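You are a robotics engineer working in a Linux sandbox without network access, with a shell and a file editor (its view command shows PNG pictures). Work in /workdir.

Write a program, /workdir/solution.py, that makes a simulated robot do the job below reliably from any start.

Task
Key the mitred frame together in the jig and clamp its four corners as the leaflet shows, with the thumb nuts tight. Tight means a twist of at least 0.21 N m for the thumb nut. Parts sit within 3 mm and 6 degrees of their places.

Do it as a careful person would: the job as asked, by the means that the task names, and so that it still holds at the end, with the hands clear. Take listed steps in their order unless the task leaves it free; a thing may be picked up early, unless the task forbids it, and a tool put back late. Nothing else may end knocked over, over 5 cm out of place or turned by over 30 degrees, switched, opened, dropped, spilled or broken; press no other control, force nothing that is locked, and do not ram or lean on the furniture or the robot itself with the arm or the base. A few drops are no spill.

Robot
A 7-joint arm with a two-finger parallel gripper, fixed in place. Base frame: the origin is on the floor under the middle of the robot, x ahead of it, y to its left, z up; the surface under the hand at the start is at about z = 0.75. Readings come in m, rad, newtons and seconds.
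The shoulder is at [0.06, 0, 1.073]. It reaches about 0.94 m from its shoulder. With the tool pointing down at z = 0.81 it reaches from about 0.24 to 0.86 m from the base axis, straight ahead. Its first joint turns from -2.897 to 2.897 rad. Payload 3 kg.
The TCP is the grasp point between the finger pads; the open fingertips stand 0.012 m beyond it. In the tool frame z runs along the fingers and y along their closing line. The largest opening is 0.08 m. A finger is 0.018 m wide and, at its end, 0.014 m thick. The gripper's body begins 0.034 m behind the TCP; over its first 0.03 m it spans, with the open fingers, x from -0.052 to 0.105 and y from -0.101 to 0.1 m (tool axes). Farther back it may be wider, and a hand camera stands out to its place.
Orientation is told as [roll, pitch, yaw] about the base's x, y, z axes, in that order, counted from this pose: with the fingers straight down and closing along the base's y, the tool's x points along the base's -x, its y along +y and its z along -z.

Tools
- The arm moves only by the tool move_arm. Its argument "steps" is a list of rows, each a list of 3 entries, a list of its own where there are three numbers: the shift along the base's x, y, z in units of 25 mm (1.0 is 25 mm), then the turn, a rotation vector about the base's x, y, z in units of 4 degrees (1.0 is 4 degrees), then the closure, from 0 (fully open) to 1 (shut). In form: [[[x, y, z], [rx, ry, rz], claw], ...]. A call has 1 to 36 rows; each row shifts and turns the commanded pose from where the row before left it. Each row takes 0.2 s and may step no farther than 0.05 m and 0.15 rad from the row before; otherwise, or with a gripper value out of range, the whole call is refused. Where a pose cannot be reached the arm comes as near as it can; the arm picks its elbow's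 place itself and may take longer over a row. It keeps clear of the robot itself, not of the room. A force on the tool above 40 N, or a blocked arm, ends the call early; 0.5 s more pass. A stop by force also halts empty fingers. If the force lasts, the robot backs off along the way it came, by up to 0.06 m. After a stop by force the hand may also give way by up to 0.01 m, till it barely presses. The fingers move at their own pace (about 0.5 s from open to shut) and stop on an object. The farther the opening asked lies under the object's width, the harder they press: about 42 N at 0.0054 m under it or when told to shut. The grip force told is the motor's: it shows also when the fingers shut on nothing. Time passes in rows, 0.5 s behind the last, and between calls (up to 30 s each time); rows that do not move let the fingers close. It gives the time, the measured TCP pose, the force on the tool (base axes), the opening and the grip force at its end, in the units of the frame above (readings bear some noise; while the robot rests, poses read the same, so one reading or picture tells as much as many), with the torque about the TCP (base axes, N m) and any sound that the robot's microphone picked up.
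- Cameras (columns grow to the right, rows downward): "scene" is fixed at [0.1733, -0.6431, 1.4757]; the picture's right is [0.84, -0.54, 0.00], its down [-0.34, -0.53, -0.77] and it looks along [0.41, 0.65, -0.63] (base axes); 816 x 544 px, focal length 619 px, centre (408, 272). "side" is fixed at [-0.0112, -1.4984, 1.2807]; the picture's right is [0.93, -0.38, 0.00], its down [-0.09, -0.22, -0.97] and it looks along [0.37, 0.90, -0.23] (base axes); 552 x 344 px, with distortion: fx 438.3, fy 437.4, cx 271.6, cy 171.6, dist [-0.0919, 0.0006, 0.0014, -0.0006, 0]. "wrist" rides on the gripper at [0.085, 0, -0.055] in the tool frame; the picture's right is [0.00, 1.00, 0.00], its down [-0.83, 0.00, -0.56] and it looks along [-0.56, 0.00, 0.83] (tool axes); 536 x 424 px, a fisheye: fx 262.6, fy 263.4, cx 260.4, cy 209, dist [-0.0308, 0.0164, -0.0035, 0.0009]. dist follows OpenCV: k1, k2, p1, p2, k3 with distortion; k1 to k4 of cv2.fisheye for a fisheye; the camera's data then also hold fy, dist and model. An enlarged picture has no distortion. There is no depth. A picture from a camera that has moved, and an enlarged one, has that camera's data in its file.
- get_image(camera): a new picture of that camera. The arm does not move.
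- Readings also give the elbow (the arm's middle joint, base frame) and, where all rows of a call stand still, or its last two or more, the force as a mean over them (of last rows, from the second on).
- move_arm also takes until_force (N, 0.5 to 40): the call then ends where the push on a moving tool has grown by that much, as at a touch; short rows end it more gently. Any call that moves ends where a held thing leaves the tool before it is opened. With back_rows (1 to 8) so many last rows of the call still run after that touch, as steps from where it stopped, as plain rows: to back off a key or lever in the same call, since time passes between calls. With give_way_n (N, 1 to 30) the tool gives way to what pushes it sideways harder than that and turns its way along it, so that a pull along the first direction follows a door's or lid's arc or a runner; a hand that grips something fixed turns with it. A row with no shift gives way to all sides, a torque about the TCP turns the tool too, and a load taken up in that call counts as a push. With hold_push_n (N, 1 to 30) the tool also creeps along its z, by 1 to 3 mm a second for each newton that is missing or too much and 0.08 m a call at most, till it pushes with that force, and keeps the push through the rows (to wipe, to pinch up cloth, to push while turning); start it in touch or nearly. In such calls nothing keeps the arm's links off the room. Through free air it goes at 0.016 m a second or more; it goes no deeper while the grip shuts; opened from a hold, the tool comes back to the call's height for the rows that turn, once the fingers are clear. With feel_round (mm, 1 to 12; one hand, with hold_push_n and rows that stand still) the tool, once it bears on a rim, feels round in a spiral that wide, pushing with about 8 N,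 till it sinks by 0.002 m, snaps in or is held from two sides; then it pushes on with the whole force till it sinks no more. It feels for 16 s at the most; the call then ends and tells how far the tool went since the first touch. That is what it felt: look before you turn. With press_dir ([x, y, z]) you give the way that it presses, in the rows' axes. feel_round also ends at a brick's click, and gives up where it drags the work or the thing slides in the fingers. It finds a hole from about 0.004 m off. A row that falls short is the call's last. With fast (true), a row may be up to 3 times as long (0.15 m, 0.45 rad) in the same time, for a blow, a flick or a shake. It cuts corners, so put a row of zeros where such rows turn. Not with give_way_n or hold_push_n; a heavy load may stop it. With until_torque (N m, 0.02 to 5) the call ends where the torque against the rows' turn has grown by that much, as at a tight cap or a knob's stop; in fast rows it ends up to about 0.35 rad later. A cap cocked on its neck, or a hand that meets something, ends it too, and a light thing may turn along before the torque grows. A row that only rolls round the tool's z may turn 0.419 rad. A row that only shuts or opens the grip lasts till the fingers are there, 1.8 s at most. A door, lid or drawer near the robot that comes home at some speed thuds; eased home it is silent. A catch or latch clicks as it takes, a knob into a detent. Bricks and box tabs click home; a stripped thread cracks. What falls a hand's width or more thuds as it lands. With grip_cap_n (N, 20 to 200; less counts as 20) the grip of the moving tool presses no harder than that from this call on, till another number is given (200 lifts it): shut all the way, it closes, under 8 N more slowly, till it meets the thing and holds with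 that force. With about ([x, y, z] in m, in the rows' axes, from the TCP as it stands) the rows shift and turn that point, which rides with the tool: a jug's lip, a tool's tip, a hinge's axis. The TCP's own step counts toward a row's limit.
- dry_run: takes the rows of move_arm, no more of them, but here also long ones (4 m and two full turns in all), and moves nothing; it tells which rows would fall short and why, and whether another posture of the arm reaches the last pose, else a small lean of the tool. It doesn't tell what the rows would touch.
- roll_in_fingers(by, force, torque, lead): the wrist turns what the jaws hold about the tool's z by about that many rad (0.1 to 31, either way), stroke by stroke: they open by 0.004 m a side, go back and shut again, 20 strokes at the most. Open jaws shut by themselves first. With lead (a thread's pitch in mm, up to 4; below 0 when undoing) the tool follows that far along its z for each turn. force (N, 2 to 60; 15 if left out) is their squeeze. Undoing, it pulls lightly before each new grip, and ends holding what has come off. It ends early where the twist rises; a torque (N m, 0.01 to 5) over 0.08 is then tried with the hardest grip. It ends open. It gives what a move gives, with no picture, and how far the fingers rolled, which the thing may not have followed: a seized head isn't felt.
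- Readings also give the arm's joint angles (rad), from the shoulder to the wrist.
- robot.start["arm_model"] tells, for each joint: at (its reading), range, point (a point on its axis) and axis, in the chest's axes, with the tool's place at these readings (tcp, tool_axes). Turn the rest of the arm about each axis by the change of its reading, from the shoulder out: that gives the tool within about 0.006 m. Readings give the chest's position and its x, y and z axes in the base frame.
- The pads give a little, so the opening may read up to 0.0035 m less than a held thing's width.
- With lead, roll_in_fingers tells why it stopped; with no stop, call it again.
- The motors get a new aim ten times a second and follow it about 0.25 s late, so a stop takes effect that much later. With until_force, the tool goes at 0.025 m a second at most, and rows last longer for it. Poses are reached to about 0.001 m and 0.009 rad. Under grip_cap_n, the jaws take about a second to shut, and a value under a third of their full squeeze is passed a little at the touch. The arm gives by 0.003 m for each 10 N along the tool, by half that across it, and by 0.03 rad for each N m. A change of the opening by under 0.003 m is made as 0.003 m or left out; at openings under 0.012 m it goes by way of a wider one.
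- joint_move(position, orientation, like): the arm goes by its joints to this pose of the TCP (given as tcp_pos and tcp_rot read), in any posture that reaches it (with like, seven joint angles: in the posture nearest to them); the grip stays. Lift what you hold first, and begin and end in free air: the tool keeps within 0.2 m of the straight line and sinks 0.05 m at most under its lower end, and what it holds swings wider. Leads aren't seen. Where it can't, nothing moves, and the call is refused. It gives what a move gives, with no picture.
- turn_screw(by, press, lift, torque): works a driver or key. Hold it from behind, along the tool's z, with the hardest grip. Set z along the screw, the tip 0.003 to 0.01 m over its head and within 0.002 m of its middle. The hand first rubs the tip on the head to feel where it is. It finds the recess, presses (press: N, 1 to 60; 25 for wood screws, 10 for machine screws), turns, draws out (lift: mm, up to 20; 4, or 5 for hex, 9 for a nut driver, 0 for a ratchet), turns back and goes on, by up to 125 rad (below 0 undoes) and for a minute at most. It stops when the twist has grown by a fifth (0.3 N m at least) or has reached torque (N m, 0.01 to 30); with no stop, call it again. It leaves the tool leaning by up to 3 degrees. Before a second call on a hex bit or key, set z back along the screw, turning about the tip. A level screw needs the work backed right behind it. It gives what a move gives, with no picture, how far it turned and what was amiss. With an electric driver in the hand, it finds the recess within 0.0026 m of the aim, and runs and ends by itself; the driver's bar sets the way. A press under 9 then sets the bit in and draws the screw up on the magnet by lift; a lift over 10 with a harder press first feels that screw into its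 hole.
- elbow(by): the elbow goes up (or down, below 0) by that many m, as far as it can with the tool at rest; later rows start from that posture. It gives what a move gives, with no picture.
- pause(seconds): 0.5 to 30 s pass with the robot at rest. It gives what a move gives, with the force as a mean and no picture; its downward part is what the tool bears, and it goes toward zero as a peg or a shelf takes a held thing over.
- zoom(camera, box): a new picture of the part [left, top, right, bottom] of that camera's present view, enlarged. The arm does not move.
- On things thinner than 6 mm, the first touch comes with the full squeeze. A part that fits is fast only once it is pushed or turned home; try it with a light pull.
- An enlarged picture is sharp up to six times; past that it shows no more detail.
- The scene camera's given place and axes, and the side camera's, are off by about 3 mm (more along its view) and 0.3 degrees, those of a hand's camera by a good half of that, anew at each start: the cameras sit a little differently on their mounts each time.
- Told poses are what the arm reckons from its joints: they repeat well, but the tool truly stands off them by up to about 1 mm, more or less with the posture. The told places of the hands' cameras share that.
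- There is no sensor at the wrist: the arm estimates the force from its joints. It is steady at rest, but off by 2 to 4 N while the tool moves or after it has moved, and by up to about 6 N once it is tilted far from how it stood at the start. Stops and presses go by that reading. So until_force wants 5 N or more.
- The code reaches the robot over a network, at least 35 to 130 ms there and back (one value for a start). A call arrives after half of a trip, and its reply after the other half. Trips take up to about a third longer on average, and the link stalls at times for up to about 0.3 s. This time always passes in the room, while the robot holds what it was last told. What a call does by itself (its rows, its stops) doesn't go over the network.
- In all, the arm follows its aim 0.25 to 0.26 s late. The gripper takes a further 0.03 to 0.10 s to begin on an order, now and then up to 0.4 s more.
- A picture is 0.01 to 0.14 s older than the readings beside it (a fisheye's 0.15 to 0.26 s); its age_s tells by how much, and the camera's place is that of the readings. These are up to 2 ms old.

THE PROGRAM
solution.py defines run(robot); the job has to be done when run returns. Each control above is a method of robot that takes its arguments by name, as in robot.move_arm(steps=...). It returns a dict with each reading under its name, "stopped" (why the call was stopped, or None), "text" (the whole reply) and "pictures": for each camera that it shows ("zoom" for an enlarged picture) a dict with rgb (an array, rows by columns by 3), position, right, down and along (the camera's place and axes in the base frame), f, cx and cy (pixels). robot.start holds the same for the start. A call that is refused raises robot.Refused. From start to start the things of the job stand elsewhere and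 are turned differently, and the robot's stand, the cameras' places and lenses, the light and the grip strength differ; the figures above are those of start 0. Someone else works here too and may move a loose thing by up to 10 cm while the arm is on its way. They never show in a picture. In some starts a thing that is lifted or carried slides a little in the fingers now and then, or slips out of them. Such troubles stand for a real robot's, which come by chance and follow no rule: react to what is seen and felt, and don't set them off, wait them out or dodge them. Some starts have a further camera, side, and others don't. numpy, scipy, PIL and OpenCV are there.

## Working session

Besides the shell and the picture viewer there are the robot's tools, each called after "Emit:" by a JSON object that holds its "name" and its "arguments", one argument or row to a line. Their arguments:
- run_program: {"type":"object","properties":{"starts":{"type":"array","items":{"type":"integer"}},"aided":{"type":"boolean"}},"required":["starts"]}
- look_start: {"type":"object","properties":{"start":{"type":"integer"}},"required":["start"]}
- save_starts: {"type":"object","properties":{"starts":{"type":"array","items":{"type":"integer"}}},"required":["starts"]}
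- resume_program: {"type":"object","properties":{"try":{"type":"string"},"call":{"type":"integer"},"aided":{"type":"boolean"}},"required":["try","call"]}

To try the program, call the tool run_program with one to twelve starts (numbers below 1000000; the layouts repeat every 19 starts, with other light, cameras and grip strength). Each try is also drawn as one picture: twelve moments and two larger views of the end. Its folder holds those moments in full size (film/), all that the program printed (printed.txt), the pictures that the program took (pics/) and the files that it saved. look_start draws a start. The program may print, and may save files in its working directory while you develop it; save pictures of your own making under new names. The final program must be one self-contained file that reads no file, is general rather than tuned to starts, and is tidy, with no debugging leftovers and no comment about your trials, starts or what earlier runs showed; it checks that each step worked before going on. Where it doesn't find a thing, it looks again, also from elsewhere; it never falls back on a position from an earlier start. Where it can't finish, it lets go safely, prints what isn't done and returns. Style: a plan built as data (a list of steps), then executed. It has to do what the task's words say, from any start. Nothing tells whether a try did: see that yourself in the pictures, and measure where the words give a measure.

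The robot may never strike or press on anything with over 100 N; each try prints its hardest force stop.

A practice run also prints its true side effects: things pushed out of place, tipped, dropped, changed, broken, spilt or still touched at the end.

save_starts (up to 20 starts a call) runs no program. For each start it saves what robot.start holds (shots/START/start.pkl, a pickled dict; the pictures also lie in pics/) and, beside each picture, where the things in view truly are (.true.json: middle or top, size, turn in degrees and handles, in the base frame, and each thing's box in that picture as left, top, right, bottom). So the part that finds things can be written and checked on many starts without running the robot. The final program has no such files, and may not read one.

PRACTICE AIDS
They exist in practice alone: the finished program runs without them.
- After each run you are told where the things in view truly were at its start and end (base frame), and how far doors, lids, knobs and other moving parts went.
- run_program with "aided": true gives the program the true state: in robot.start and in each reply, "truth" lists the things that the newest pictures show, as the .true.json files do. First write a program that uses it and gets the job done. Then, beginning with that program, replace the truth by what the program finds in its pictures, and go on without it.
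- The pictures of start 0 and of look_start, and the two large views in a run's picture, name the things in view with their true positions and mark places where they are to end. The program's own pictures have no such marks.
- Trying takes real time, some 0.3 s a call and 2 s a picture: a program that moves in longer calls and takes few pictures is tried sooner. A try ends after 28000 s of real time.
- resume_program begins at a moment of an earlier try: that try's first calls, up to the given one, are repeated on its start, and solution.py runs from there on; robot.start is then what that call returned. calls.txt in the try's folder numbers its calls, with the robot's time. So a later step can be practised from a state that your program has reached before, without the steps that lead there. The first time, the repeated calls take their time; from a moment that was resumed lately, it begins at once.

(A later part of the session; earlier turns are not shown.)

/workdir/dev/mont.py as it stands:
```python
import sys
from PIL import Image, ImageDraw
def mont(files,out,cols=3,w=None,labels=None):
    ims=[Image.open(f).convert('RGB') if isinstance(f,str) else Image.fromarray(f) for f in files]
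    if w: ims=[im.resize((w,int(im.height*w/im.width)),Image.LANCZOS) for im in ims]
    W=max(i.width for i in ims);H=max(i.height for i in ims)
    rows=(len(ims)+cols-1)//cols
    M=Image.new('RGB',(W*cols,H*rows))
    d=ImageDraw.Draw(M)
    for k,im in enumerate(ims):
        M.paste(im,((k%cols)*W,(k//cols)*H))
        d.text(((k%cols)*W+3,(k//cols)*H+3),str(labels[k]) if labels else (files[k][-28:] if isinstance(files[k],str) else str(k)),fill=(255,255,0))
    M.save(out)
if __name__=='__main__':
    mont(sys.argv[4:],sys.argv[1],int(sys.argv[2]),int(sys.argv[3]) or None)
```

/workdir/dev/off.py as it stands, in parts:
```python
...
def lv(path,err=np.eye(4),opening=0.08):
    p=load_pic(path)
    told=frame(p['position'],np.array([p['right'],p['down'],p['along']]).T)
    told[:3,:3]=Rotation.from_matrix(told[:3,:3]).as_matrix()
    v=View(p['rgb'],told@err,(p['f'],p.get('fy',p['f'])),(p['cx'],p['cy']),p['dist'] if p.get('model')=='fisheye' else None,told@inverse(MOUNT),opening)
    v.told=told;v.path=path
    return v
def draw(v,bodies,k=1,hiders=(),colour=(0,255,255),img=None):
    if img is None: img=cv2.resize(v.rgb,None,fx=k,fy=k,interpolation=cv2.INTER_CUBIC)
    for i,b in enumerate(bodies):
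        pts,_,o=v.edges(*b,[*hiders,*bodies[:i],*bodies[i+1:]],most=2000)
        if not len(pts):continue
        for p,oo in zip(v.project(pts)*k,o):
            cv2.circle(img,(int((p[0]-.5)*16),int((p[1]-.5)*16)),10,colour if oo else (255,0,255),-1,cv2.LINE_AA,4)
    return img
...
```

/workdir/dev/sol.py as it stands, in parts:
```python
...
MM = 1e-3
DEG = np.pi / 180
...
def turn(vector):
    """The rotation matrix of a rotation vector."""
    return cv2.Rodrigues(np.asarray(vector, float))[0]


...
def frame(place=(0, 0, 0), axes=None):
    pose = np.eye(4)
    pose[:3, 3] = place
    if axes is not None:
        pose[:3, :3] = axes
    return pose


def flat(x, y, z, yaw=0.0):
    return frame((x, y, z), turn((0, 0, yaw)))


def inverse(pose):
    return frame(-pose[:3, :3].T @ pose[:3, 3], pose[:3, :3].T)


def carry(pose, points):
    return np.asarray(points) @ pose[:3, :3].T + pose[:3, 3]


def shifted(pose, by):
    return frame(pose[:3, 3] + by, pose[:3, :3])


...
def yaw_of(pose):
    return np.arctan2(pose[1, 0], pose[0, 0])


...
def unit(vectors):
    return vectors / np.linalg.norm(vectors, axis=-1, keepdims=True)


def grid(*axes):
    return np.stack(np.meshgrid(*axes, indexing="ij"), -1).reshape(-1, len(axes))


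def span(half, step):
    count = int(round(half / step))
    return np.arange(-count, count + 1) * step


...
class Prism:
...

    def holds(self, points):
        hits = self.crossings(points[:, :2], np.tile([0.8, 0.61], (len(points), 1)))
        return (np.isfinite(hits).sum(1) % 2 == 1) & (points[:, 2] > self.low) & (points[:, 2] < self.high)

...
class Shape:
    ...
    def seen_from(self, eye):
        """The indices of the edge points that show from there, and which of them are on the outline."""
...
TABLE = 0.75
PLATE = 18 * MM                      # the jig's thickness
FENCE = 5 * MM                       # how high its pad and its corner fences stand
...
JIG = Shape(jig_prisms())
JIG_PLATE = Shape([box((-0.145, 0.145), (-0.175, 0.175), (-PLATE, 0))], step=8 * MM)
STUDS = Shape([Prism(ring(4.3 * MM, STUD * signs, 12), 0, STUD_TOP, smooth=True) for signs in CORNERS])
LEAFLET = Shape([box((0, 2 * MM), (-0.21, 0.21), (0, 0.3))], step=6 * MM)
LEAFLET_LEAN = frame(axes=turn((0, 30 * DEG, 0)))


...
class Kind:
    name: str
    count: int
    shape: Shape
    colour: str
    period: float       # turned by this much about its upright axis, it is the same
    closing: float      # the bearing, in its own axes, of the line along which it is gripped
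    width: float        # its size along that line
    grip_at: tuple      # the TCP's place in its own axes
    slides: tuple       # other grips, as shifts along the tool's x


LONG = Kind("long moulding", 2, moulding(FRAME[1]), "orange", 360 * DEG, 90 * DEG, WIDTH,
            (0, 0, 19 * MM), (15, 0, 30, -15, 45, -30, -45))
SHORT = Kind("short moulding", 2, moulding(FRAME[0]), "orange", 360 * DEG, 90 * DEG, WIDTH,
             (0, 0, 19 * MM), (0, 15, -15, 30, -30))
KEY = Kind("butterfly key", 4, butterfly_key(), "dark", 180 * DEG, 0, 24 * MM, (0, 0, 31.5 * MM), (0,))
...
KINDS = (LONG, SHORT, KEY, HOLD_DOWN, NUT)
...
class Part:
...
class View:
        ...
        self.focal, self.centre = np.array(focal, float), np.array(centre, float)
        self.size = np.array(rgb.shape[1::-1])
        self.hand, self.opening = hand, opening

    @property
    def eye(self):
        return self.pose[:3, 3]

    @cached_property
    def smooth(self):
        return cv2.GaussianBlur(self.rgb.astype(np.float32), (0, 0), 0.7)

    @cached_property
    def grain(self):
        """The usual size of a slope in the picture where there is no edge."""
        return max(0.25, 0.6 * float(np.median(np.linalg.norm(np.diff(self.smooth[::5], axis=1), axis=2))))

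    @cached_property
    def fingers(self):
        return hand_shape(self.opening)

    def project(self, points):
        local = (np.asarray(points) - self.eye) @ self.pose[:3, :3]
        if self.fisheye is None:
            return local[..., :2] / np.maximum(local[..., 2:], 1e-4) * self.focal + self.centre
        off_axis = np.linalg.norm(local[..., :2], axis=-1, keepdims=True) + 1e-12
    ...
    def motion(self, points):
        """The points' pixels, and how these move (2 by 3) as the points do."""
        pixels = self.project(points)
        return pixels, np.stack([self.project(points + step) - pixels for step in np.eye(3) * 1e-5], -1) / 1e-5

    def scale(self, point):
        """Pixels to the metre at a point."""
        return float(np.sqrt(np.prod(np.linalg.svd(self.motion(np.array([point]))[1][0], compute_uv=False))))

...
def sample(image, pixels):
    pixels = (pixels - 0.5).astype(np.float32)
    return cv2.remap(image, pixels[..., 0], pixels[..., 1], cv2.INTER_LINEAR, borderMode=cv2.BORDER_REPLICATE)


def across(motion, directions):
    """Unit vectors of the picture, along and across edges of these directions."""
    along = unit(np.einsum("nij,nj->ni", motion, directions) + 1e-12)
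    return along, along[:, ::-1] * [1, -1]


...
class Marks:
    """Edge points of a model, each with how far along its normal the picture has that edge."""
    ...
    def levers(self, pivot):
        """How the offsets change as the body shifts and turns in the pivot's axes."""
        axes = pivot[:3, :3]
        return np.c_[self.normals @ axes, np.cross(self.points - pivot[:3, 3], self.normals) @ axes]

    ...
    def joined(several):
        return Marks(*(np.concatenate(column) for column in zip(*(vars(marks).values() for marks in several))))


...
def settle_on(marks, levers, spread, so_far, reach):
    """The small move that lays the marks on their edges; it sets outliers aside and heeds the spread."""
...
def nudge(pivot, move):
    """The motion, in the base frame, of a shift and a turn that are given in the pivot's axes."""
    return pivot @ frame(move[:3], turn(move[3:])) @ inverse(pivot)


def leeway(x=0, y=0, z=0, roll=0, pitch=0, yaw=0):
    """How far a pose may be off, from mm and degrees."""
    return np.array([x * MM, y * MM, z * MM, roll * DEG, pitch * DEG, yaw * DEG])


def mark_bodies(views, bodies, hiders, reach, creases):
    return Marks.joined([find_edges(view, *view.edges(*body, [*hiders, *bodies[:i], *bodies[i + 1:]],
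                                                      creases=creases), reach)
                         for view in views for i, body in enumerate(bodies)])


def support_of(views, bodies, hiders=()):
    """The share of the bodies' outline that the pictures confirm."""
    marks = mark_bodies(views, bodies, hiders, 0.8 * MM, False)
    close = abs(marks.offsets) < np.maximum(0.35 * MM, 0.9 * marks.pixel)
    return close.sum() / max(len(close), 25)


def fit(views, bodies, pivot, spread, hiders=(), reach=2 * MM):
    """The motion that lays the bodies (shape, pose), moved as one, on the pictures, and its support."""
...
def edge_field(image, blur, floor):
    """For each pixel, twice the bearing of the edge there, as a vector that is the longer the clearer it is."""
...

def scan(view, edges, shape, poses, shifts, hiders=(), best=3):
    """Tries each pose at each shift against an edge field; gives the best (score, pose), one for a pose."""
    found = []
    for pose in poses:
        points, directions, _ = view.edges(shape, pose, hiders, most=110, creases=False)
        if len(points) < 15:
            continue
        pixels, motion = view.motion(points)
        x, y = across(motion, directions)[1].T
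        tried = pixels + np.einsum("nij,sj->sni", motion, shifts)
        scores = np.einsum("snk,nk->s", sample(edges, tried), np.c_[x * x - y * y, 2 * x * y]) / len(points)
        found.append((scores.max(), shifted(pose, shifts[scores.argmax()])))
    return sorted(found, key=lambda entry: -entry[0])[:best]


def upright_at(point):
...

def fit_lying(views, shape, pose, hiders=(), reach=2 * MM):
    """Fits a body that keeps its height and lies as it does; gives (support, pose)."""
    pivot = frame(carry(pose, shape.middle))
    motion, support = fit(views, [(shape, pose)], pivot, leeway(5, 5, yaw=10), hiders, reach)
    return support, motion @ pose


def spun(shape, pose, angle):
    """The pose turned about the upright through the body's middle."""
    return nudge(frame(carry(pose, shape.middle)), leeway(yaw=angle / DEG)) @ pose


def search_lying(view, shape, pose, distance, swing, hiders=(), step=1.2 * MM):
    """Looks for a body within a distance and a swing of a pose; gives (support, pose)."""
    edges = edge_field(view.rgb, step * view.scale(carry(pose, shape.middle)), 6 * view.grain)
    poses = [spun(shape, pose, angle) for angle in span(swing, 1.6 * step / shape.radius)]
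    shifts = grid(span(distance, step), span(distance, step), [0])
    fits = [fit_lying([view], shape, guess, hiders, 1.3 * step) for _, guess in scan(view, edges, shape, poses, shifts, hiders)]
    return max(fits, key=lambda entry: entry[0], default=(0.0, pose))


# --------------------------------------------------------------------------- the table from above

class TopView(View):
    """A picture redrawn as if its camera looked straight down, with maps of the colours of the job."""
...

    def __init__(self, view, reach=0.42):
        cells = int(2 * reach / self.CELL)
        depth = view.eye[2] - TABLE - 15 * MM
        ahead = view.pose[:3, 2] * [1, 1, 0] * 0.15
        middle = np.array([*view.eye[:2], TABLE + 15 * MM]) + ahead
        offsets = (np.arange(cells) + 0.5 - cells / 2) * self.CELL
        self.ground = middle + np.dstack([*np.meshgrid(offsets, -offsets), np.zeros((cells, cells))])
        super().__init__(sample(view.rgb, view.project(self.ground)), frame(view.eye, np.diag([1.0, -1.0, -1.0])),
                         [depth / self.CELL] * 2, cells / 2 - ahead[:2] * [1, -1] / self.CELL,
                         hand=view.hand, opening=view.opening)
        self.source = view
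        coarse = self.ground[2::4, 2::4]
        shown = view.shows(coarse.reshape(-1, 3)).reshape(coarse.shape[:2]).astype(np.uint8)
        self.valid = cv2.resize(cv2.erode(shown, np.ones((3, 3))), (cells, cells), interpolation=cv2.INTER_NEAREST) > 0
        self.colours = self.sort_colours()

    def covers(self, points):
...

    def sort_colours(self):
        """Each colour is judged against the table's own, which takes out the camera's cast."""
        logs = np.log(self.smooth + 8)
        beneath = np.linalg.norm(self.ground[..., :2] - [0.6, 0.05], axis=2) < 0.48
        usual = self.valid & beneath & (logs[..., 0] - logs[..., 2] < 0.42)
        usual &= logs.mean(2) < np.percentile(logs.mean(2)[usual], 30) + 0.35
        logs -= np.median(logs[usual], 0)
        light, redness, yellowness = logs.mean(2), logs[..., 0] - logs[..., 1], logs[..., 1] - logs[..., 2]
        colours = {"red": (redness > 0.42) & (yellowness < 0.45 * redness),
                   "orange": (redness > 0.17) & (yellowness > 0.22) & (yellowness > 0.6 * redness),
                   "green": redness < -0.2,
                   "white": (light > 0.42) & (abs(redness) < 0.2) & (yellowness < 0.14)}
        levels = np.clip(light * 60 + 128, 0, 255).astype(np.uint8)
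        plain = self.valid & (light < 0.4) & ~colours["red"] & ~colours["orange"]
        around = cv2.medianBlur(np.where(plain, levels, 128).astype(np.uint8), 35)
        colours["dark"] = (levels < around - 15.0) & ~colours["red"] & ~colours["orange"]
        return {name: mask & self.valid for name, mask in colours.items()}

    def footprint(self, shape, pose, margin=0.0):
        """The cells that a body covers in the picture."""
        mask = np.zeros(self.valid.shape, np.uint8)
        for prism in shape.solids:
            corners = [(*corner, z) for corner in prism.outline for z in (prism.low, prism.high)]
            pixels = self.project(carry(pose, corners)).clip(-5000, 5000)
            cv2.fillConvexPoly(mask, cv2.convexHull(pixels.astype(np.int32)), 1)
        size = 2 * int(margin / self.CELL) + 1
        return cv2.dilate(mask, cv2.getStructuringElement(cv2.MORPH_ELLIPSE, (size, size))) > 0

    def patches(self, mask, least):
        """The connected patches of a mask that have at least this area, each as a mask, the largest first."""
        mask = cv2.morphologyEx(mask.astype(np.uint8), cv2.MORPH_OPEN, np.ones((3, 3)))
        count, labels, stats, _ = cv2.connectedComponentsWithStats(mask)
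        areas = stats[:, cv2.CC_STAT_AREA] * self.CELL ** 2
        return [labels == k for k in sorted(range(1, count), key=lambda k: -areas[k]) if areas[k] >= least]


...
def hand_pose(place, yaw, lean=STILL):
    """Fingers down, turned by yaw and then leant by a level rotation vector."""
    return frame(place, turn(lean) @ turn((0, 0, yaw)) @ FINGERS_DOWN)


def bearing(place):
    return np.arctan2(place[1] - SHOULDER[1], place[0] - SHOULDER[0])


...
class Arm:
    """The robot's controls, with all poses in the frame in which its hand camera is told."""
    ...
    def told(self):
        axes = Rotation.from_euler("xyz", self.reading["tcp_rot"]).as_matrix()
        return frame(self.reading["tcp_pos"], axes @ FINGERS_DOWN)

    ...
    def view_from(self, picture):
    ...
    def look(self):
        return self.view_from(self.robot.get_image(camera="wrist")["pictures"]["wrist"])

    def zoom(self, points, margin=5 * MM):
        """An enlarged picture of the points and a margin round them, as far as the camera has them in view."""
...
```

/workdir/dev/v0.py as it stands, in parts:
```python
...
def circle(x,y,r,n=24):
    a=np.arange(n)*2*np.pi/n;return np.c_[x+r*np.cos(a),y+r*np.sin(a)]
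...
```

View /workdir/viz/a.png

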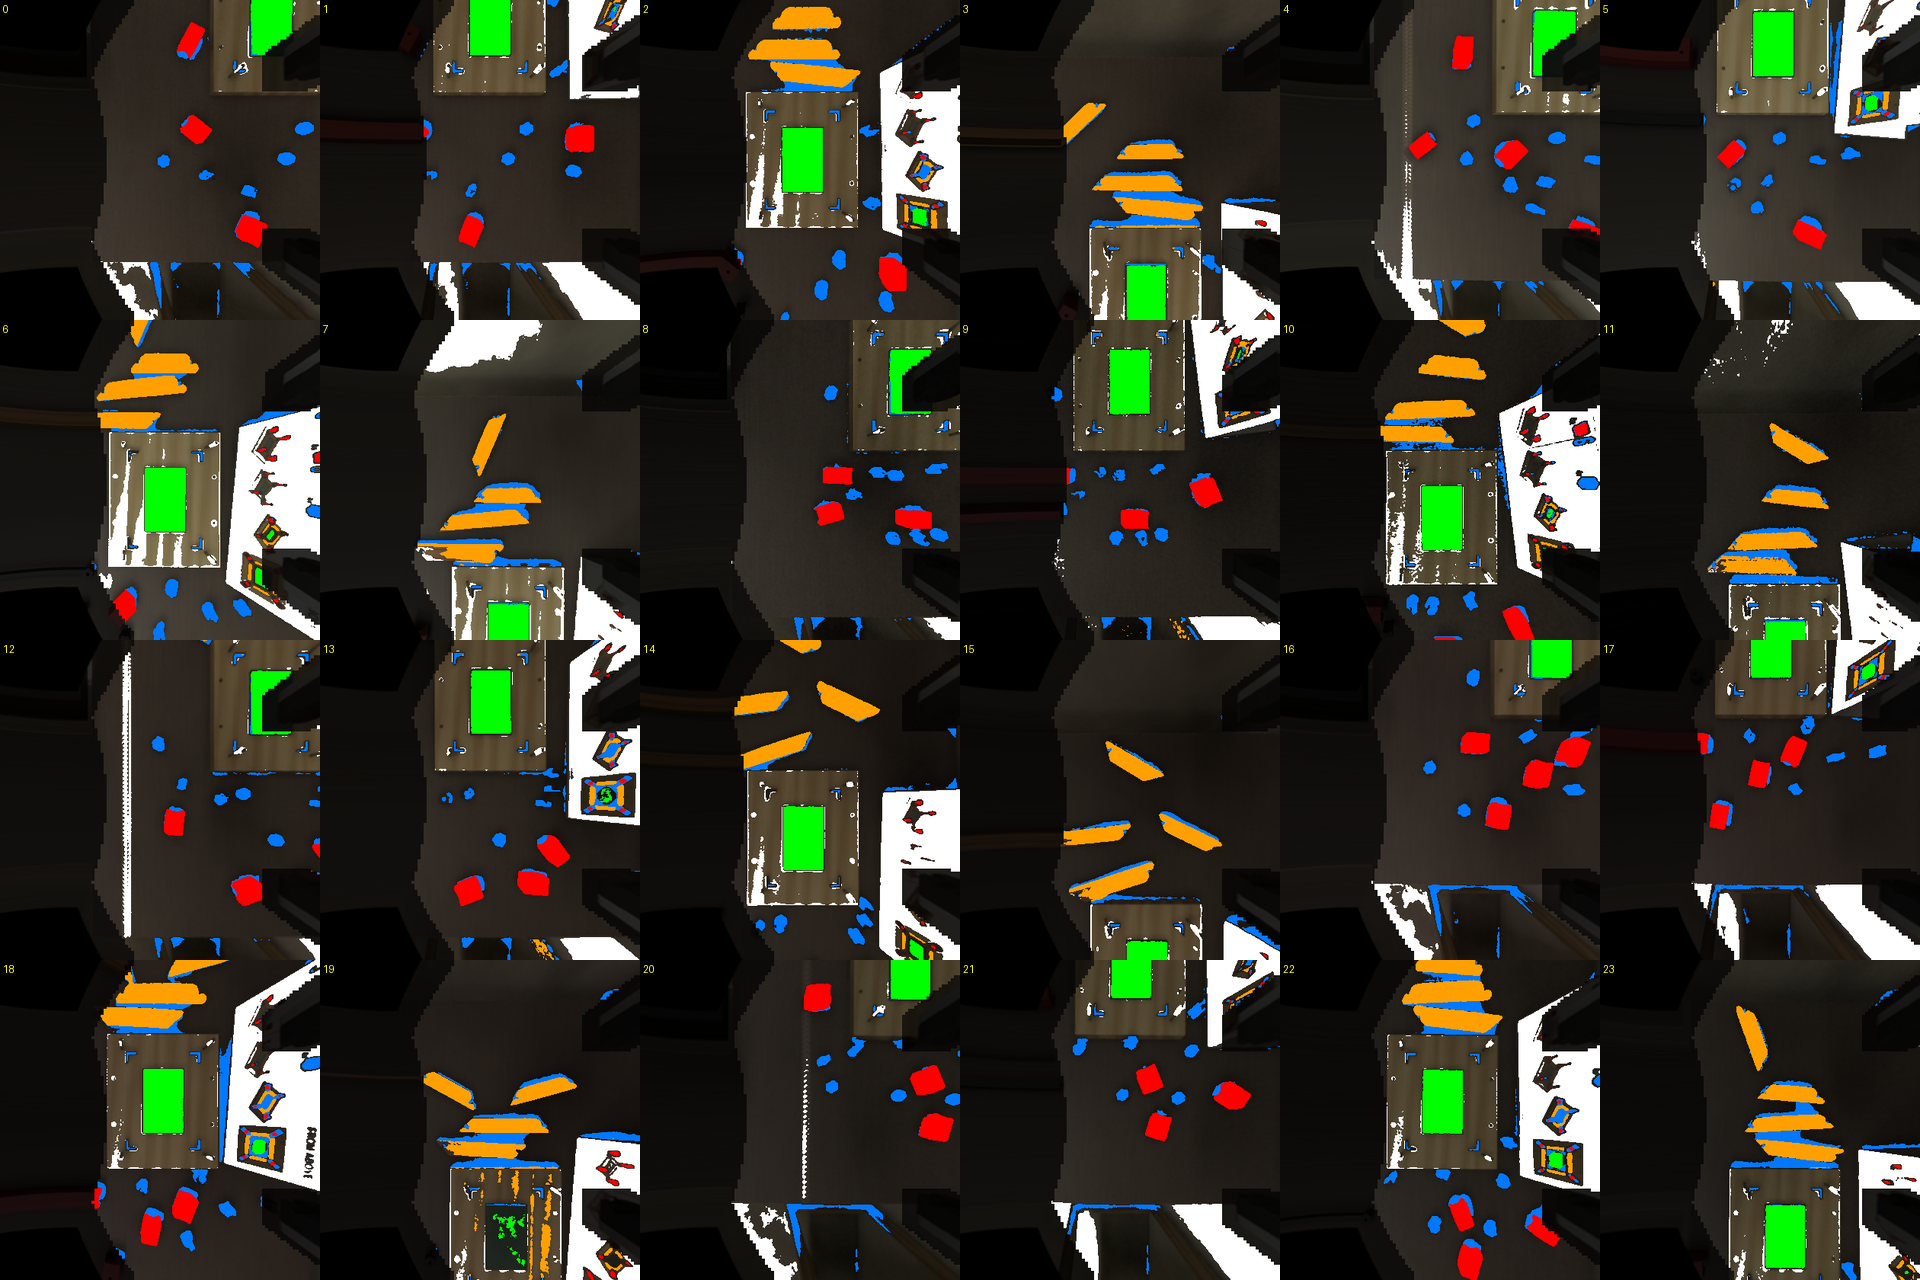

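```bash
cd /workdir; cat > /tmp/t2.py <<'E'
from off import *
J0={2:(0.666,0.100),4:(0.672,0.049),5:(0.664,0.000),9:(0.668,0.000),17:(0.668,0.151),18:(0.666,0.150)}
def calibrate(views,jig,reach=4*MM):
    spread=np.r_[leeway(10,10,0.3,0.05,0.05,5),leeway(2,2,2,.25,.25,.25)]
    move=np.zeros(12)
    for reach in [*np.geomspace(reach,0.5*MM,5),0.4*MM,0.4*MM]:
        pose=nudge(jig,move[:6])@jig;err=frame(move[6:9],turn(move[9:]))
        ms=[];L=[]
        for v in views:
            v.pose=v.told@err
            m=mark_bodies([v],[(JIG,pose)],[(STUDS,pose)],reach,False)
            ms.append(m);L.append(np.c_[m.levers(pose),-m.levers(v.pose)])
        move+=settle_on(Marks.joined(ms),np.vstack(L),spread,move,reach)
    return pose,err,move,ms
if __name__=='__main__':
  import pickle;out={}
  for s in J0:
    fs=sorted(glob.glob(f'/workdir/runs/007_start{s}/pics/*wrist.png'))[7:]
    zs=sorted(glob.glob(f'/workdir/runs/007_start{s}/pics/*zoom.png'))
    for name,sel in (('fish',fs),('padzoom',zs[:4]),('corner',zs[4:]),('allzoom',zs)):
        views=[lv(f) for f in sel];t0=time.time()
        pose,err,move,ms=calibrate(views,flat(*J0[s],0.768))
        print(s,name,'%.1fs'%(time.time()-t0),pose[:3,3]*1e3,'%.1f'%(yaw_of(pose)*1e3),move[6:]*1e3,np.array([np.nanmedian(abs(m.offsets)) for m in ms[:4]])*1e3)
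    out[s]=(pose,err)
  pickle.dump(out,open('/tmp/cal.pkl','wb'))
E
dev/py /tmp/t2.py
```

```text
2 fish 0.1s [663.677  99.376 768.084] 1.1 [ 0.423 -1.896  3.009 -2.555 -1.978 -1.597] [0.261 0.117 0.15  0.286]
2 padzoom 0.1s [663.644  99.19  768.069] 0.9 [ 0.019 -1.626  2.671 -0.631 -1.505 -1.042] [0.348 0.091 0.042 0.039]
2 corner 0.2s [663.962  98.91  768.102] -1.2 [-0.167 -1.74   4.403 -1.382 -1.911  1.028] [0.104 0.07  0.184 0.031]
2 allzoom 0.3s [663.669  99.209 768.073] -0.6 [-0.237 -1.842  2.676 -1.473 -0.926  0.335] [0.363 0.077 0.068 0.045]
4 fish 0.1s [670.511  49.726 768.026] -4.6 [ 0.848  0.389  1.661  0.724  0.584 -0.079] [0.849 0.149 0.589 0.236]
4 padzoom 0.1s [668.399  49.534 768.032] -3.8 [ 1.041 -1.735  0.664  0.127 -0.276 -0.769] [0.511 0.081 0.11  0.131]
4 corner 0.2s [666.841  49.51  768.081] -2.1 [ 0.498 -2.836  2.334 -1.044 -0.148  0.896] [0.055 0.134 0.223 0.187]
4 allzoom 0.3s [666.843  49.53  768.02 ] -1.6 [ 0.126 -2.457 -0.481  1.815  3.093 -2.054] [0.235 0.047 0.024 0.063]
5 fish 0.1s [664.639   1.352 768.005] 1.6 [-0.659  1.6    1.362 -0.344 -0.946 -0.382] [0.2   0.135 0.189 0.259]
5 padzoom 0.1s [664.616   1.414 768.017] 2.1 [-1.133  0.554  1.292 -3.722  0.326  0.459] [0.047 0.088 0.079 0.109]
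5 corner 0.2s [664.15    1.199 768.049] -0.1 [-0.901  1.266  3.363 -3.591 -1.197  2.137] [0.194 0.193 0.077 0.13 ]
5 allzoom 0.3s [664.43    1.372 767.988] 0.7 [-1.007  2.142  1.246  1.892 -0.605  1.276] [0.068 0.343 0.087 0.07 ]
9 fish 0.1s [665.239   1.355 768.012] 0.7 [-0.176 -1.303  0.096 -0.947 -0.866 -0.318] [0.21  0.148 0.234 0.408]
9 padzoom 0.1s [664.953   1.216 768.016] 0.0 [-0.591 -1.206 -0.04   0.831 -0.419  0.051] [0.297 0.057 0.073 0.062]
9 corner 0.2s [665.423   1.462 768.063] -0.0 [-0.671 -1.643  2.238 -3.977 -0.17   0.586] [0.059 0.077 0.161 0.215]
9 allzoom 0.3s [664.94    1.267 768.011] -0.2 [-0.655 -1.23   0.074  0.794 -0.287  0.172] [0.295 0.073 0.08  0.082]
17 fish 0.1s [664.528 150.902 768.01 ] -2.3 [ 1.336 -0.807  0.279  0.64   3.009  1.125] [0.206 0.187 0.189 0.214]
17 padzoom 0.1s [664.39  150.822 768.006] -1.8 [ 1.444 -0.451  0.019  2.895  2.355  0.552] [0.085 0.046 0.145 0.104]
17 corner 0.2s [664.583 150.579 768.067] 0.2 [ 1.83  -0.986  3.201  0.506  1.328 -1.34 ] [0.222 0.063 0.198 0.081]
17 allzoom 0.3s [664.391 150.78  767.998] 1.4 [ 1.789 -0.269  0.035  3.624  1.96  -3.268] [0.063 0.033 0.149 0.148]
18 fish 0.1s [663.627 147.597 767.956] -7.8 [-0.06  -0.313 -2.465 -1.025 -1.31  -1.098] [0.239 0.236 0.208 0.232]
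18 padzoom 0.1s [663.341 147.571 767.946] -7.4 [-0.496 -0.125 -2.907  0.382 -0.307 -0.041] [0.019 0.086 0.095 0.183]
18 corner 0.2s [663.716 147.795 768.006] -1.4 [-0.934 -0.944 -0.071 -3.541  2.427 -2.63 ] [0.159 0.035 0.151 0.106]
18 allzoom 0.3s [663.471 147.672 767.956] 0.3 [-1.455 -0.882 -2.82  -2.646  5.05  -5.88 ] [0.182 0.068 0.143 0.151]
```

```bash
cd /workdir; grep -i zoom runs/007_start9/calls.txt | head -12; cat > /tmp/t3.py <<'E'
from off import *
import re
d='/workdir/runs/007_start9/'
w=lv(d+'pics/000_wrist.png');print(w.focal,w.centre,w.fisheye)
for f in sorted(glob.glob(d+'pics/*zoom.png')):
    z=lv(f);w.pose=z.pose
    def back(u,v):
        p=carry(z.pose,np.r_[(np.array([u,v])-z.centre)/z.focal,1]);return w.project(p).round(1)
    print(f[-12:],z.focal.round(),z.centre.round(),back(268,268),back(0,268),back(536,268),back(268,0),back(268,536))
E
dev/py /tmp/t3.py; cat runs/007_start9/pics/032_zoom.json
```

```text
15 20.5 s zoom
18 24.6 s zoom
21 28.7 s zoom
24 32.9 s zoom
27 41.6 s zoom
29 45.7 s zoom
31 49.8 s zoom
33 53.8 s zoom
35 57.8 s zoom
37 61.9 s zoom
39 65.9 s zoom
41 69.9 s zoom
[262.6 263.4] [260.4 209. ] [-0.0308, 0.0164, -0.0035, 0.0009]
018_zoom.png [673. 673.] [264. 490.] [261.9 125.2] [165.8 129.1] [357.5 129.3] [261.7  44.8] [261.9 226.8]
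021_zoom.png [568. 568.] [268. 445.] [260.6 129.5] [148.6 134.7] [372.6 134.7] [260.6  35.7] [260.6 250.7]
025_zoom.png [678. 678.] [269. 492.] [260.  125.2] [164.7 129.2] [355.3 129.1] [260.   45.2] [259.9 226.2]
028_zoom.png [564. 564.] [269. 447.] [260.  128.2] [147.4 133.6] [372.6 133.5] [260.   34.3] [259.9 250.2]
032_zoom.png [1029. 1029.] [231. 292.] [269.9 203. ] [202.5 203.1] [335.9 203.2] [269.6 136.5] [269.7 270.3]
035_zoom.png [1041. 1041.] [263. 250.] [261.6 213.5] [195.5 213.4] [327.6 213.3] [261.6 146.9] [261.6 279.4]
037_zoom.png [1041. 1041.] [267. 257.] [260.6 211.8] [194.5 211.7] [326.6 211.7] [260.6 145.4] [260.6 277.8]
040_zoom.png [1032. 1032.] [300. 278.] [252.3 206.3] [186.3 206.4] [319.4 206.4] [252.5 139.7] [252.5 273.3]
042_zoom.png [1007. 1007.] [265. 323.] [261.1 194.7] [193.  195.1] [329.1 195.1] [261.1 127.6] [261.1 263.9]
045_zoom.png [1031. 1031.] [231. 281.] [269.9 205.7] [202.6 205.8] [335.8 205.8] [269.6 139.1] [269.7 272.8]
047_zoom.png [1031. 1031.] [291. 285.] [254.5 204.7] [188.3 204.8] [321.5 204.7] [254.6 138.1] [254.6 271.8]
050_zoom.png [1018. 1018.] [259. 310.] [262.8 198.1] [195.2 198.3] [330.  198.3] [262.7 131.3] [262.7 266.4]
{"position": [0.6831, 0.1634, 0.9004], "right": [0.706, 0.7082, -0.0011], "down": [0.5887, -0.5858, 0.557], "along": [0.3939, -0.3938, -0.8306], "f": 1028.9, "cx": 230.8, "cy": 291.5, "age_s": 0.184}
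```

```bash
cd /workdir; cat > /tmp/t4.py <<'E'
from off import *
import pickle
cal=pickle.load(open('/tmp/cal.pkl','rb'))
# leaflet foot from white mask, and a fit of the sheet
ims=[]
for s in (2,4,5,9,17,18):
    jig,err=cal[s]
    vs=[lv(f,err) for f in sorted(glob.glob(f'/workdir/runs/007_start{s}/pics/*wrist.png'))[1:7]]
    feet=[]
    for v in vs:
        top=TopView(v)
        mask=top.colours['white']&~top.footprint(JIG_PLATE,jig,6*MM)&(top.ground[...,0]>jig[0,3])&(abs(top.ground[...,1]-jig[1,3])<0.55)
        for p in top.patches(mask,0.002):
            rows=np.flatnonzero(p.any(1));cols=p[rows].argmax(1)
            ok=top.valid[rows,cols-3]
            g=top.ground[rows,cols][ok];g=v.eye+(g-v.eye)*(v.eye[2]-TABLE)/(v.eye[2]-g[:,2:])
            feet.append(g)
    feet=np.vstack(feet)
    best=max(((np.convolve(np.histogram(feet[:,0]*np.cos(a)+feet[:,1]*np.sin(a),np.arange(0.3,1.3,0.002))[0],np.ones(3),'same'),a) for a in span(0.35,0.005)),key=lambda e:e[0].max())
    a=best[1];d=0.301+0.002*best[0].argmax()
    loc=carry(inverse(flat(0,0,0,a)),feet);inl=loc[abs(loc[:,0]-d)<0.004,1]
    pose=flat(0,0,TABLE,a)@frame((d,(inl.min()+inl.max())/2,0))@LEAFLET_LEAN
    print(s,np.degrees(a),np.ptp(inl),pose[:3,3],len(inl),len(feet))
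    m,sup=fit(vs,[(LEAFLET,pose)],frame(pose[:3,3]),leeway(10,20,3,0,2,3),[(JIG_PLATE,jig)],12*MM)
    p2=m@pose;print('   ',p2[:3,3],np.degrees(Rotation.from_matrix(p2[:3,:3]).as_euler('xyz')),sup)
    ims.append(draw(vs[2],[(LEAFLET,p2),(JIG_PLATE,jig)]))
mont(ims,'/workdir/viz/a.png',3)
E
dev/py /tmp/t4.py
```

```text
2 0.8594366926962348 0.4288577344576641 [0.885 0.123 0.75 ] 490 554
    [0.879 0.123 0.754] [ 0.    30.001  1.149] 0.942457231726283
4 -4.583662361046586 0.42806776590229967 [0.858 0.033 0.75 ] 489 591
    [0.855 0.034 0.753] [ 0.089 29.027 -4.533] 0.9888535031847133
5 7.16197243913529 0.42763866693230157 [0.853 0.069 0.75 ] 487 517
    [0.849 0.07  0.753] [-0.03  29.793  6.995] 0.991652754590985
9 -0.8594366926962348 0.43265437533859813 [ 0.884 -0.091  0.75 ] 410 518
    [ 0.883 -0.089  0.75 ] [ 0.019 29.012 -1.066] 0.9408783783783784
17 -4.297183463481174 0.42575028173889184 [0.852 0.199 0.75 ] 488 634
    [0.848 0.196 0.753] [ 0.016 29.811 -4.004] 0.9900826446280991
18 1.4323944878270582 0.4286282060962705 [0.881 0.162 0.75 ] 446 496
    [0.875 0.162 0.754] [-0.005 29.825  1.398] 0.9006734006734006
```

View /workdir/viz/a.png

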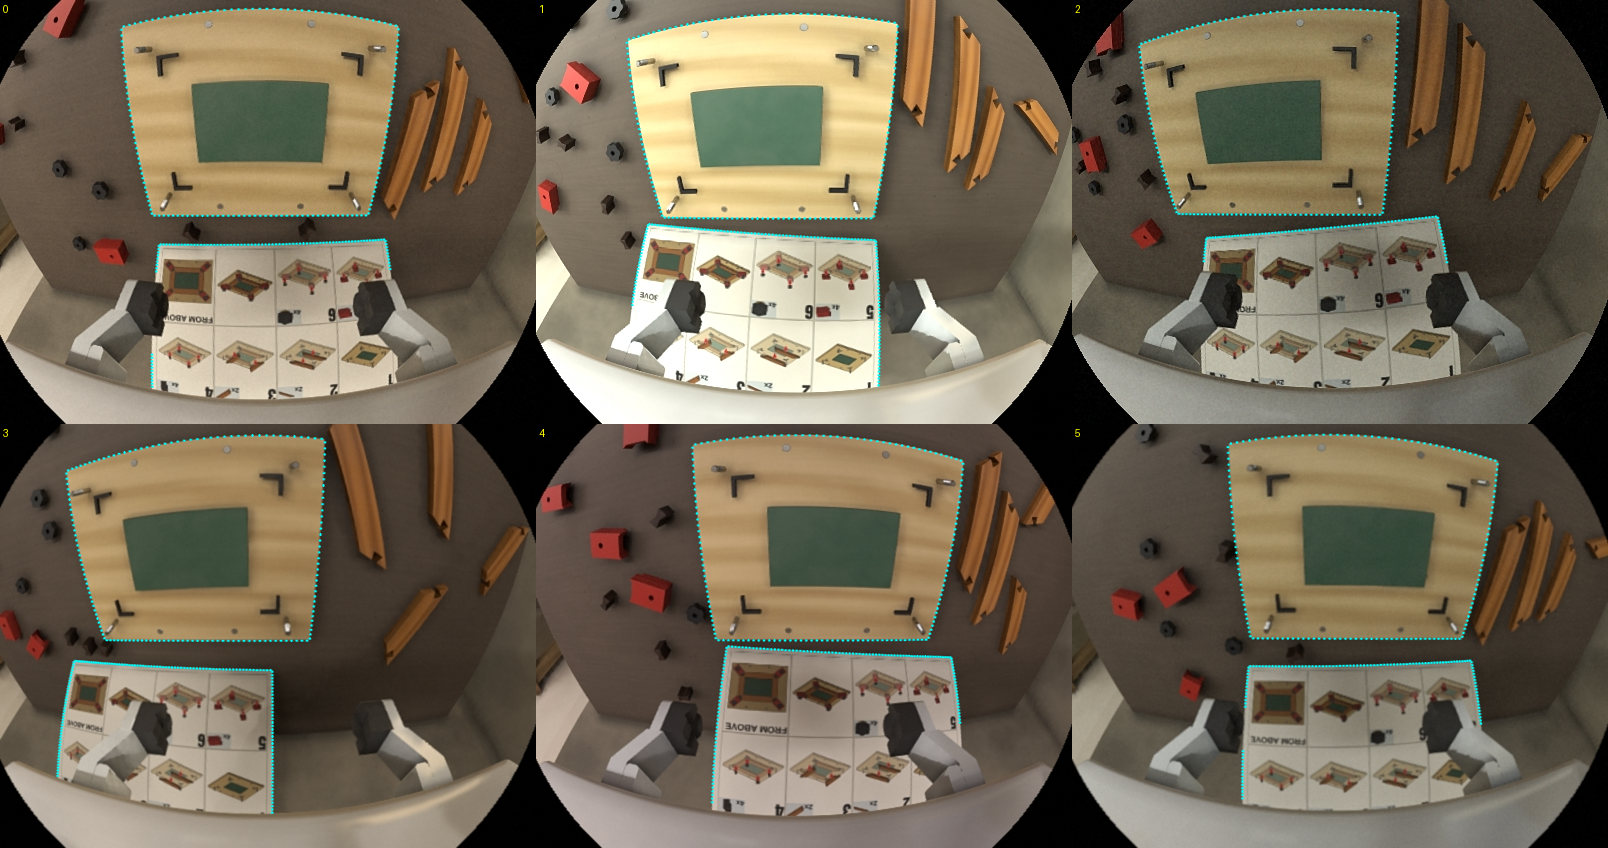

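```bash
cd /workdir; python3 - <<'E'
import re
p='src/a_geom.py';s=open(p).read()
s=s.replace('''    def holds(self, points):
        return np.any([prism.holds(points) for prism in self.solids], 0)
''','''    @cached_property
    def bulk(self):
        """Points along its edges and all through it."""
        inside = grid(*(np.linspace(low + 1e-4, high - 1e-4, int((high - low) / (8 * MM)) + 2)
                        for low, high in self.extents))
        return np.vstack([self.points, inside[self.holds(inside)]])

    def holds(self, points):
        return np.any([prism.holds(points) for prism in self.solids], 0)
''')
open(p,'w').write(s)
p='src/c_vision.py';s=open(p).read()
a=s.index('def scan(');b=s.index('def fit_lying(')
s=s[:a]+'''def scan(view, edges, shape, poses, shifts, hiders=(), best=3):
    """Tries each pose at each shift against an edge field; gives the best poses, each at its best shift."""
    found = []
    for pose in poses:
        points, directions, _ = view.edges(shape, pose, hiders, most=90, creases=False)
        if len(points) < 15:
            continue
        x, y = across(view.motion(points)[1], directions)[1].T
        there = sample(edges, view.project(points + shifts[:, None]))
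        scores = np.einsum("snk,nk->s", there, np.c_[x * x - y * y, 2 * x * y]) / len(points)
        found.append((scores.max(), shifted(pose, shifts[scores.argmax()])))
    return [pose for _, pose in sorted(found, key=lambda entry: -entry[0])[:best]]


'''+s[b:]
a=s.index('def search_lying(');b=s.index('# --------------------------------------------------------------------------- the table from above')
s=s[:a]+'''def search_lying(view, shape, pose, shifts, swing, step, hiders=()):
    """Looks for a body at these shifts from a pose and within a swing of it; gives (support, pose)."""
    edges = edge_field(view.rgb, step * view.scale(carry(pose, shape.middle)), 6 * view.grain)
    poses = [spun(shape, pose, angle) for angle in span(swing, 1.6 * step / shape.radius)]
    fits = [fit_lying([view], shape, guess, hiders, step) for guess in scan(view, edges, shape, poses, shifts, hiders)]
    return max(fits, key=lambda entry: entry[0], default=(0.0, pose))


def square(half, step):
    return grid(span(half, step), span(half, step), [0])


def calibrate(views, jig):
    """The jig's pose and the hand camera's error, from pictures of the jig taken at several yaws."""
    spread = np.r_[leeway(10, 10, 0.3, 0.05, 0.05, 5), leeway(2, 2, 2, 0.2, 0.2, 0.2)]
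    told, move = [view.pose for view in views], np.zeros(12)
    for reach in [*np.geomspace(5 * MM, 0.6 * MM, 6), 0.6 * MM]:
        pose, error = nudge(jig, move[:6]) @ jig, frame(move[6:9], turn(move[9:]))
        for view, camera in zip(views, told):
            view.pose = camera @ error
        marks = [mark_bodies([view], [(JIG, pose)], [(STUDS, pose)], reach, False) for view in views]
        levers = np.vstack([np.c_[seen.levers(pose), -seen.levers(view.pose)] for seen, view in zip(marks, views)])
        move += settle_on(Marks.joined(marks), levers, spread, move, reach)
    return pose, error


'''+s[b:]
s=s.replace('''    def __init__(self, view, reach=0.42):''','''    def __init__(self, view, table_colour=None, reach=0.42):''')
s=s.replace('''        self.colours = self.sort_colours()
''','''        self.logs = np.log(self.smooth + 8)
        self.table_colour = self.usual_colour() if table_colour is None else table_colour
        self.colours = self.sort_colours()
''')
a=s.index('    def sort_colours(');b=s.index('        light, redness')
s=s[:a]+'''    def usual_colour(self):
        usual = self.valid & (self.logs[..., 0] - self.logs[..., 2] < 0.42)
        usual &= self.logs.mean(2) < np.percentile(self.logs.mean(2)[usual], 30) + 0.35
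        return np.median(self.logs[usual], 0)

    def sort_colours(self):
        """Each colour is judged against the table's own, which takes out the camera's cast."""
        logs = self.logs - self.table_colour
'''+s[b:]
s=s.replace('''    def footprint(self, shape, pose, margin=0.0):''','''    def on_level(self, cells, z):
        """Where the rays through these cells meet a level."""
        return self.eye + (self.ground[cells] - self.eye) * (self.eye[2] - z) / (self.eye[2] - self.ground[0, 0, 2])

    def footprint(self, shape, pose, margin=0.0):''')
open(p,'w').write(s)
E
cat > src/e_bench.py <<'E'


# --------------------------------------------------------------------------- what is known of the table

class Bench:
    """The jig, the leaflet, the parts that lie about and the parts that are fitted."""

    def __init__(self):
        self.jig = self.leaflet = None
        self.loose = []
        self.fitted = {}        # for each filled slot, its part's pose in the jig's axes

    def assembly(self, but=None):
        return [(slot.kind.shape, self.jig @ pose) for slot, pose in self.fitted.items() if slot is not but]

    def bodies(self, but=None):
        """Everything on the table as (shape, pose), save one loose part or one slot's part."""
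        fixed = [(shape, self.jig) for shape in (JIG, STUDS, JIG_PLATE)] if self.jig is not None else []
        fixed += [(LEAFLET, self.leaflet)] if self.leaflet is not None else []
        return fixed + self.assembly(but) + [part.body for part in self.loose if part is not but]

    def hiders(self, point, eye, but=None):
        """The bodies that may stand between the eye and what is round a point."""
        way = unit(eye - point)
        return [(shape, pose) for shape, pose in self.bodies(but) if shape not in (JIG, LEAFLET)
                and np.linalg.norm(np.cross(carry(pose, shape.middle) - point, way)) < shape.radius + 0.06]

    def obstacles(self, but=None):
        return np.vstack([np.zeros((0, 3))] + [carry(pose, shape.bulk) for shape, pose in self.bodies(but)])

    def on_table(self, points):
        x, y, _ = np.moveaxis(points, -1, 0)
        return (x > 0.215) & (x < 1.07) & (abs(y - self.jig[1, 3]) < 0.615)

    def level_at(self, point):
        """How high the table or the jig's plate is there."""
        over_plate = (abs(carry(inverse(self.jig), point)[:2]) < JIG_PLATE.extents[:2, 1]).all()
        return self.jig[2, 3] if over_plate else self.jig[2, 3] - PLATE


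def gap(obstacles, pose, boxes):
    """The least distance from the obstacles to boxes whose extents are given in the pose's axes."""
    local = carry(inverse(pose), obstacles)
    local = local[((local > boxes[..., 0].min(0) - 0.03) & (local < boxes[..., 1].max(0) + 0.03)).all(1), None]
    outside = np.maximum(boxes[..., 0] - local, local - boxes[..., 1]).clip(0)
    return float(np.sqrt((outside ** 2).sum(2).min(initial=0.03 ** 2)))


def lowest(pose, boxes):
    return pose[2, 3] + (boxes * pose[2, :3, None]).min(2).sum(1).min()


def find_leaflet(top, jig):
    """The leaflet's pose, from the near edge of the white sheet behind the jig; None if it does not show."""
    white = top.colours["white"] & ~top.footprint(JIG_PLATE, jig, 6 * MM) & (top.ground[..., 0] > jig[0, 3])
    sheet = np.any([np.zeros_like(white), *top.patches(white, 0.002)], 0)
    rows = np.flatnonzero(sheet.any(1))
    if len(rows) < 100:
        return None
    foot = top.on_level((rows, sheet[rows].argmax(1)), LEAFLET_FOOT)

    def along_line(yaw):
        local = carry(flat(0, 0, 0, -yaw), foot)
        near = abs(local[:, :1] - local[:, 0]) < 2.5 * MM
        return local[near[near.sum(1).argmax()]]

    yaw = max(span(0.5, 0.008), key=lambda yaw: len(along_line(yaw)))
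    line = along_line(yaw)
    guess = flat(0, 0, 0, yaw) @ frame((line.min(0) + line.max(0)) / 2) @ LEAFLET_LEAN
    support, pose = fit_lying([top.source], LEAFLET, guess, [(JIG_PLATE, jig)], 12 * MM)
    return pose if support > 0.5 else None


class Eyes:
    """Keeps the bench up to date with the hand's camera."""

    def __init__(self, arm, bench):
        self.arm, self.bench = arm, bench
        self.table_colour = TopView(arm.view_from(arm.lens)).table_colour

    def from_above(self):
        return TopView(self.arm.look(), self.table_colour)

    def spot_jig(self):
        """The jig's rough pose, from its green pad; None if it does not show."""
        top = self.from_above()
        for patch in top.patches(top.colours["green"], 0.008):
            guess = flat(*top.on_level(patch, TABLE + PLATE + FENCE).mean(0)[:2], TABLE + PLATE)
            support, pose = search_lying(top.source, JIG, guess, square(0.03, 3 * MM), np.pi / 2, 3 * MM)
            log('jig', support, pose[:3, 3], yaw_of(pose))  #dev
            if support > 0.5:
                return pose
        return None

    def take_stock(self, near=0.5):
        """Checks the loose parts that are in view and no farther than near, and adds those that are new."""
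        bench, top = self.bench, self.from_above()
        if bench.leaflet is None:
            bench.leaflet = find_leaflet(top, bench.jig)
        for part in list(bench.loose):
            if np.linalg.norm(part.middle - top.eye) < near and not self.still_there(part, top):
                log('gone', part.kind.name, part.middle)  #dev
                bench.loose.remove(part)
        unexplained = bench.on_table(top.ground) & (np.linalg.norm(top.ground - top.eye, axis=2) < near + 0.06)
        for shape, pose in bench.bodies():
            if shape is not JIG_PLATE:
                unexplained &= ~top.footprint(shape, pose, 4 * MM)
        for colour, least in (("orange", 30e-4), ("red", 8e-4), ("dark", 1.2e-4)):
            waiting = top.patches(top.colours[colour] & unexplained, least)
            while waiting:
                patch = waiting.pop(0)
                part = self.identify(top, patch, colour, near)
                if part:
                    bench.loose.append(part)
                    unexplained &= ~top.footprint(*part.body, 4 * MM)
                    if (patch & ~unexplained).any():
                        waiting += top.patches(patch & unexplained, least)

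    def still_there(self, part, top):
        """Whether the picture leaves it possible that the part lies where it did."""
        hiders = self.bench.hiders(part.middle, top.eye, part)
        shape, pose = part.body
        if len(top.source.edges(shape, pose, hiders, creases=False)[0]) < 0.7 * shape.seen_from(
                carry(inverse(pose), top.eye))[1].sum():
            return True
        support, pose = fit_lying([top.source], shape, pose, hiders, 3 * MM)
        log('  still', part.kind.name, support, np.linalg.norm(pose[:3, 3] - part.pose[:3, 3]) * 1e3, quiet=True)  #dev
        return support > 0.5 and np.linalg.norm(pose[:3, 3] - part.pose[:3, 3]) < 5 * MM

    def identify(self, top, patch, colour, near):
        """The part that a patch of colour shows, found in an enlarged picture; None if it shows none."""
        cells = top.ground[patch]
        middle = cells.mean(0)
        depth = (cv2.distanceTransform(patch.astype(np.uint8), cv2.DIST_L2, 5)
                 - cv2.distanceTransform((~patch).astype(np.uint8), cv2.DIST_L2, 5)) * top.CELL
        if np.linalg.norm(middle - top.eye) > near or (~top.valid & (depth > -4 * MM)).sum() > 5:
            return None
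        view = self.arm.zoom(cells, 22 * MM)
        hiders = self.bench.hiders(middle, view.eye)
        found = []
        for kind in (kind for kind in KINDS if kind.colour == colour):
            every = 2 if kind.shape.radius > 0.03 else 1
            spots = top.ground[::every, ::every][depth[::every, ::every] > kind.core]
            if len(spots):
                guess = frame([*(middle - kind.shape.middle)[:2], self.bench.level_at(middle)])
                found.append(Part(kind, *search_lying(view, kind.shape, guess, spots - middle, kind.period / 2,
                                                      every * top.CELL, hiders)[::-1]))
        best = max(found, key=lambda part: part.support * part.kind.shape.radius ** 0.5, default=None)
        log('  patch', colour, middle, len(cells), [(p.kind.name, round(p.support, 2)) for p in found], quiet=True)  #dev
        if best: snap(view, [best.body], 'id_%.2f' % best.support)  #dev
        if best is None or best.support < 0.62 or any(other.kind.shape.holds(
                carry(inverse(other.pose), best.middle[None]))[0] for other in self.bench.loose):
            return None
        return best
E
python3 - <<'E'
p='/workdir/src/b_parts.py';s=open(p).read()
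s=s.replace("LEAFLET_LEAN = frame(axes=turn((0, 30 * DEG, 0)))","LEAFLET_LEAN = frame(axes=turn((0, 30 * DEG, 0)))\nLEAFLET_FOOT = TABLE + 3.5 * MM")
s=s.replace('''    slides: tuple       # other grips, as shifts along the tool's x
''','''    slides: tuple       # other grips, as shifts along the tool's x

    @property
    def core(self):
        """How deep in its patch of colour its middle lies at the least."""
        return np.ptp(self.shape.extents[:2], axis=1).min() / 2 - 12 * MM
''')
open(p,'w').write(s)
E
cat > dev/build.py <<'E'
import sys,glob,os,re
src=''.join(open(f).read() for f in sorted(glob.glob('/workdir/src/[a-z]_*.py')))
hooks=open('/workdir/dev/hooks.py').read()
open('/workdir/dev/sol.py','w').write(src+hooks)
if len(sys.argv)>1:
    out=src+hooks+open(f'/workdir/dev/tail_{sys.argv[1]}.py').read()
else:
    out=''.join(l for l in src.splitlines(True) if not l.rstrip().endswith('#dev'))
open('/workdir/solution.py','w').write(out)
E
cat > dev/hooks.py <<'E'


import os, time, pickle
DEV = dict(n=0, arm=None, file=None, t0=time.time(), snaps=True)
def _f(a):
    if isinstance(a, np.ndarray): return np.array2string(a, precision=4 if abs(a).max(initial=0) < 1.2 else 2, suppress_small=True, separator=',', max_line_width=200).replace(' ', '')
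    if isinstance(a, (float, np.floating)): return '%.3f' % a
    return str(a).replace('np.float64', '')
def log(*a, quiet=True):
    t = DEV['arm'].reading['time_s'] if DEV['arm'] else 0
    line = '%6.1f ' % t + ' '.join(_f(x) for x in a)
    if DEV['file'] is None: DEV['file'] = open('log.txt', 'w') if 'runs' in os.getcwd() or DEV['arm'] else open('/tmp/log.txt', 'w')
    DEV['file'].write(line + '\n'); DEV['file'].flush()
    if not quiet: print(line)
def snap(v, bodies, name, hiders=()):
    if not DEV['snaps'] or not DEV['arm']: return
    k = 1 if v.fisheye is None else 2
    img = cv2.resize(v.rgb, None, fx=k, fy=k, interpolation=cv2.INTER_CUBIC)
    for i, b in enumerate(bodies):
        pts, _, o = v.edges(*b, [*hiders, *bodies[:i], *bodies[i + 1:]], most=2000)
        if not len(pts): continue
        for p, oo in zip(v.project(pts) * k, o):
            cv2.circle(img, (int((p[0] - .5) * 16), int((p[1] - .5) * 16)), 12, (0, 255, 255) if oo else (255, 0, 255), -1, cv2.LINE_AA, 4)
    os.makedirs('snaps', exist_ok=True); DEV['n'] += 1
    cv2.imwrite('snaps/%03d_%05d_%s.jpg' % (DEV['n'], DEV['arm'].reading['time_s'], name), img[..., ::-1], [1, 85])
E
cat > dev/tail_survey.py <<'E'


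def run(robot):
    arm=Arm(robot);DEV['arm']=arm;bench=Bench();eyes=Eyes(arm,bench)
    jig=eyes.spot_jig()
    if jig is None:
        arm.move(hand_pose((0.6,0.1,1.04),0),rest=1);jig=eyes.spot_jig()
    views=[]
    for yaw in(180,90,0,-90):
        arm.move(hand_pose(jig[:3,3]+[0,0,0.17],yaw*DEG+bearing(jig[:3,3])),rest=1);views.append(arm.look())
    bench.jig,arm.camera_error=calibrate(views,jig)
    log('cal',bench.jig[:3,3],yaw_of(bench.jig),arm.camera_error[:3,3]*1e3,support_of(views,[(JIG,bench.jig)],[(STUDS,bench.jig)]))
    for x,y in ((0.72,0),(0.72,-0.33),(0.42,-0.33),(0.38,0),(0.42,0.35),(0.64,0.35)):
        arm.move(hand_pose((x,y+jig[1,3],1.04),0),rest=1,stride=0.045);eyes.take_stock();log('stock',len(bench.loose),time.time()-DEV['t0'])
    print([sum(p.kind is k for p in bench.loose) for k in KINDS],bench.leaflet is not None)
    pickle.dump((bench.jig,bench.leaflet,arm.camera_error,[(KINDS.index(p.kind),p.pose,p.support) for p in bench.loose]),open('bench.pkl','wb'))
E
python3 dev/build.py survey; dev/py -c "import sol"
```

```text
(no output)
```

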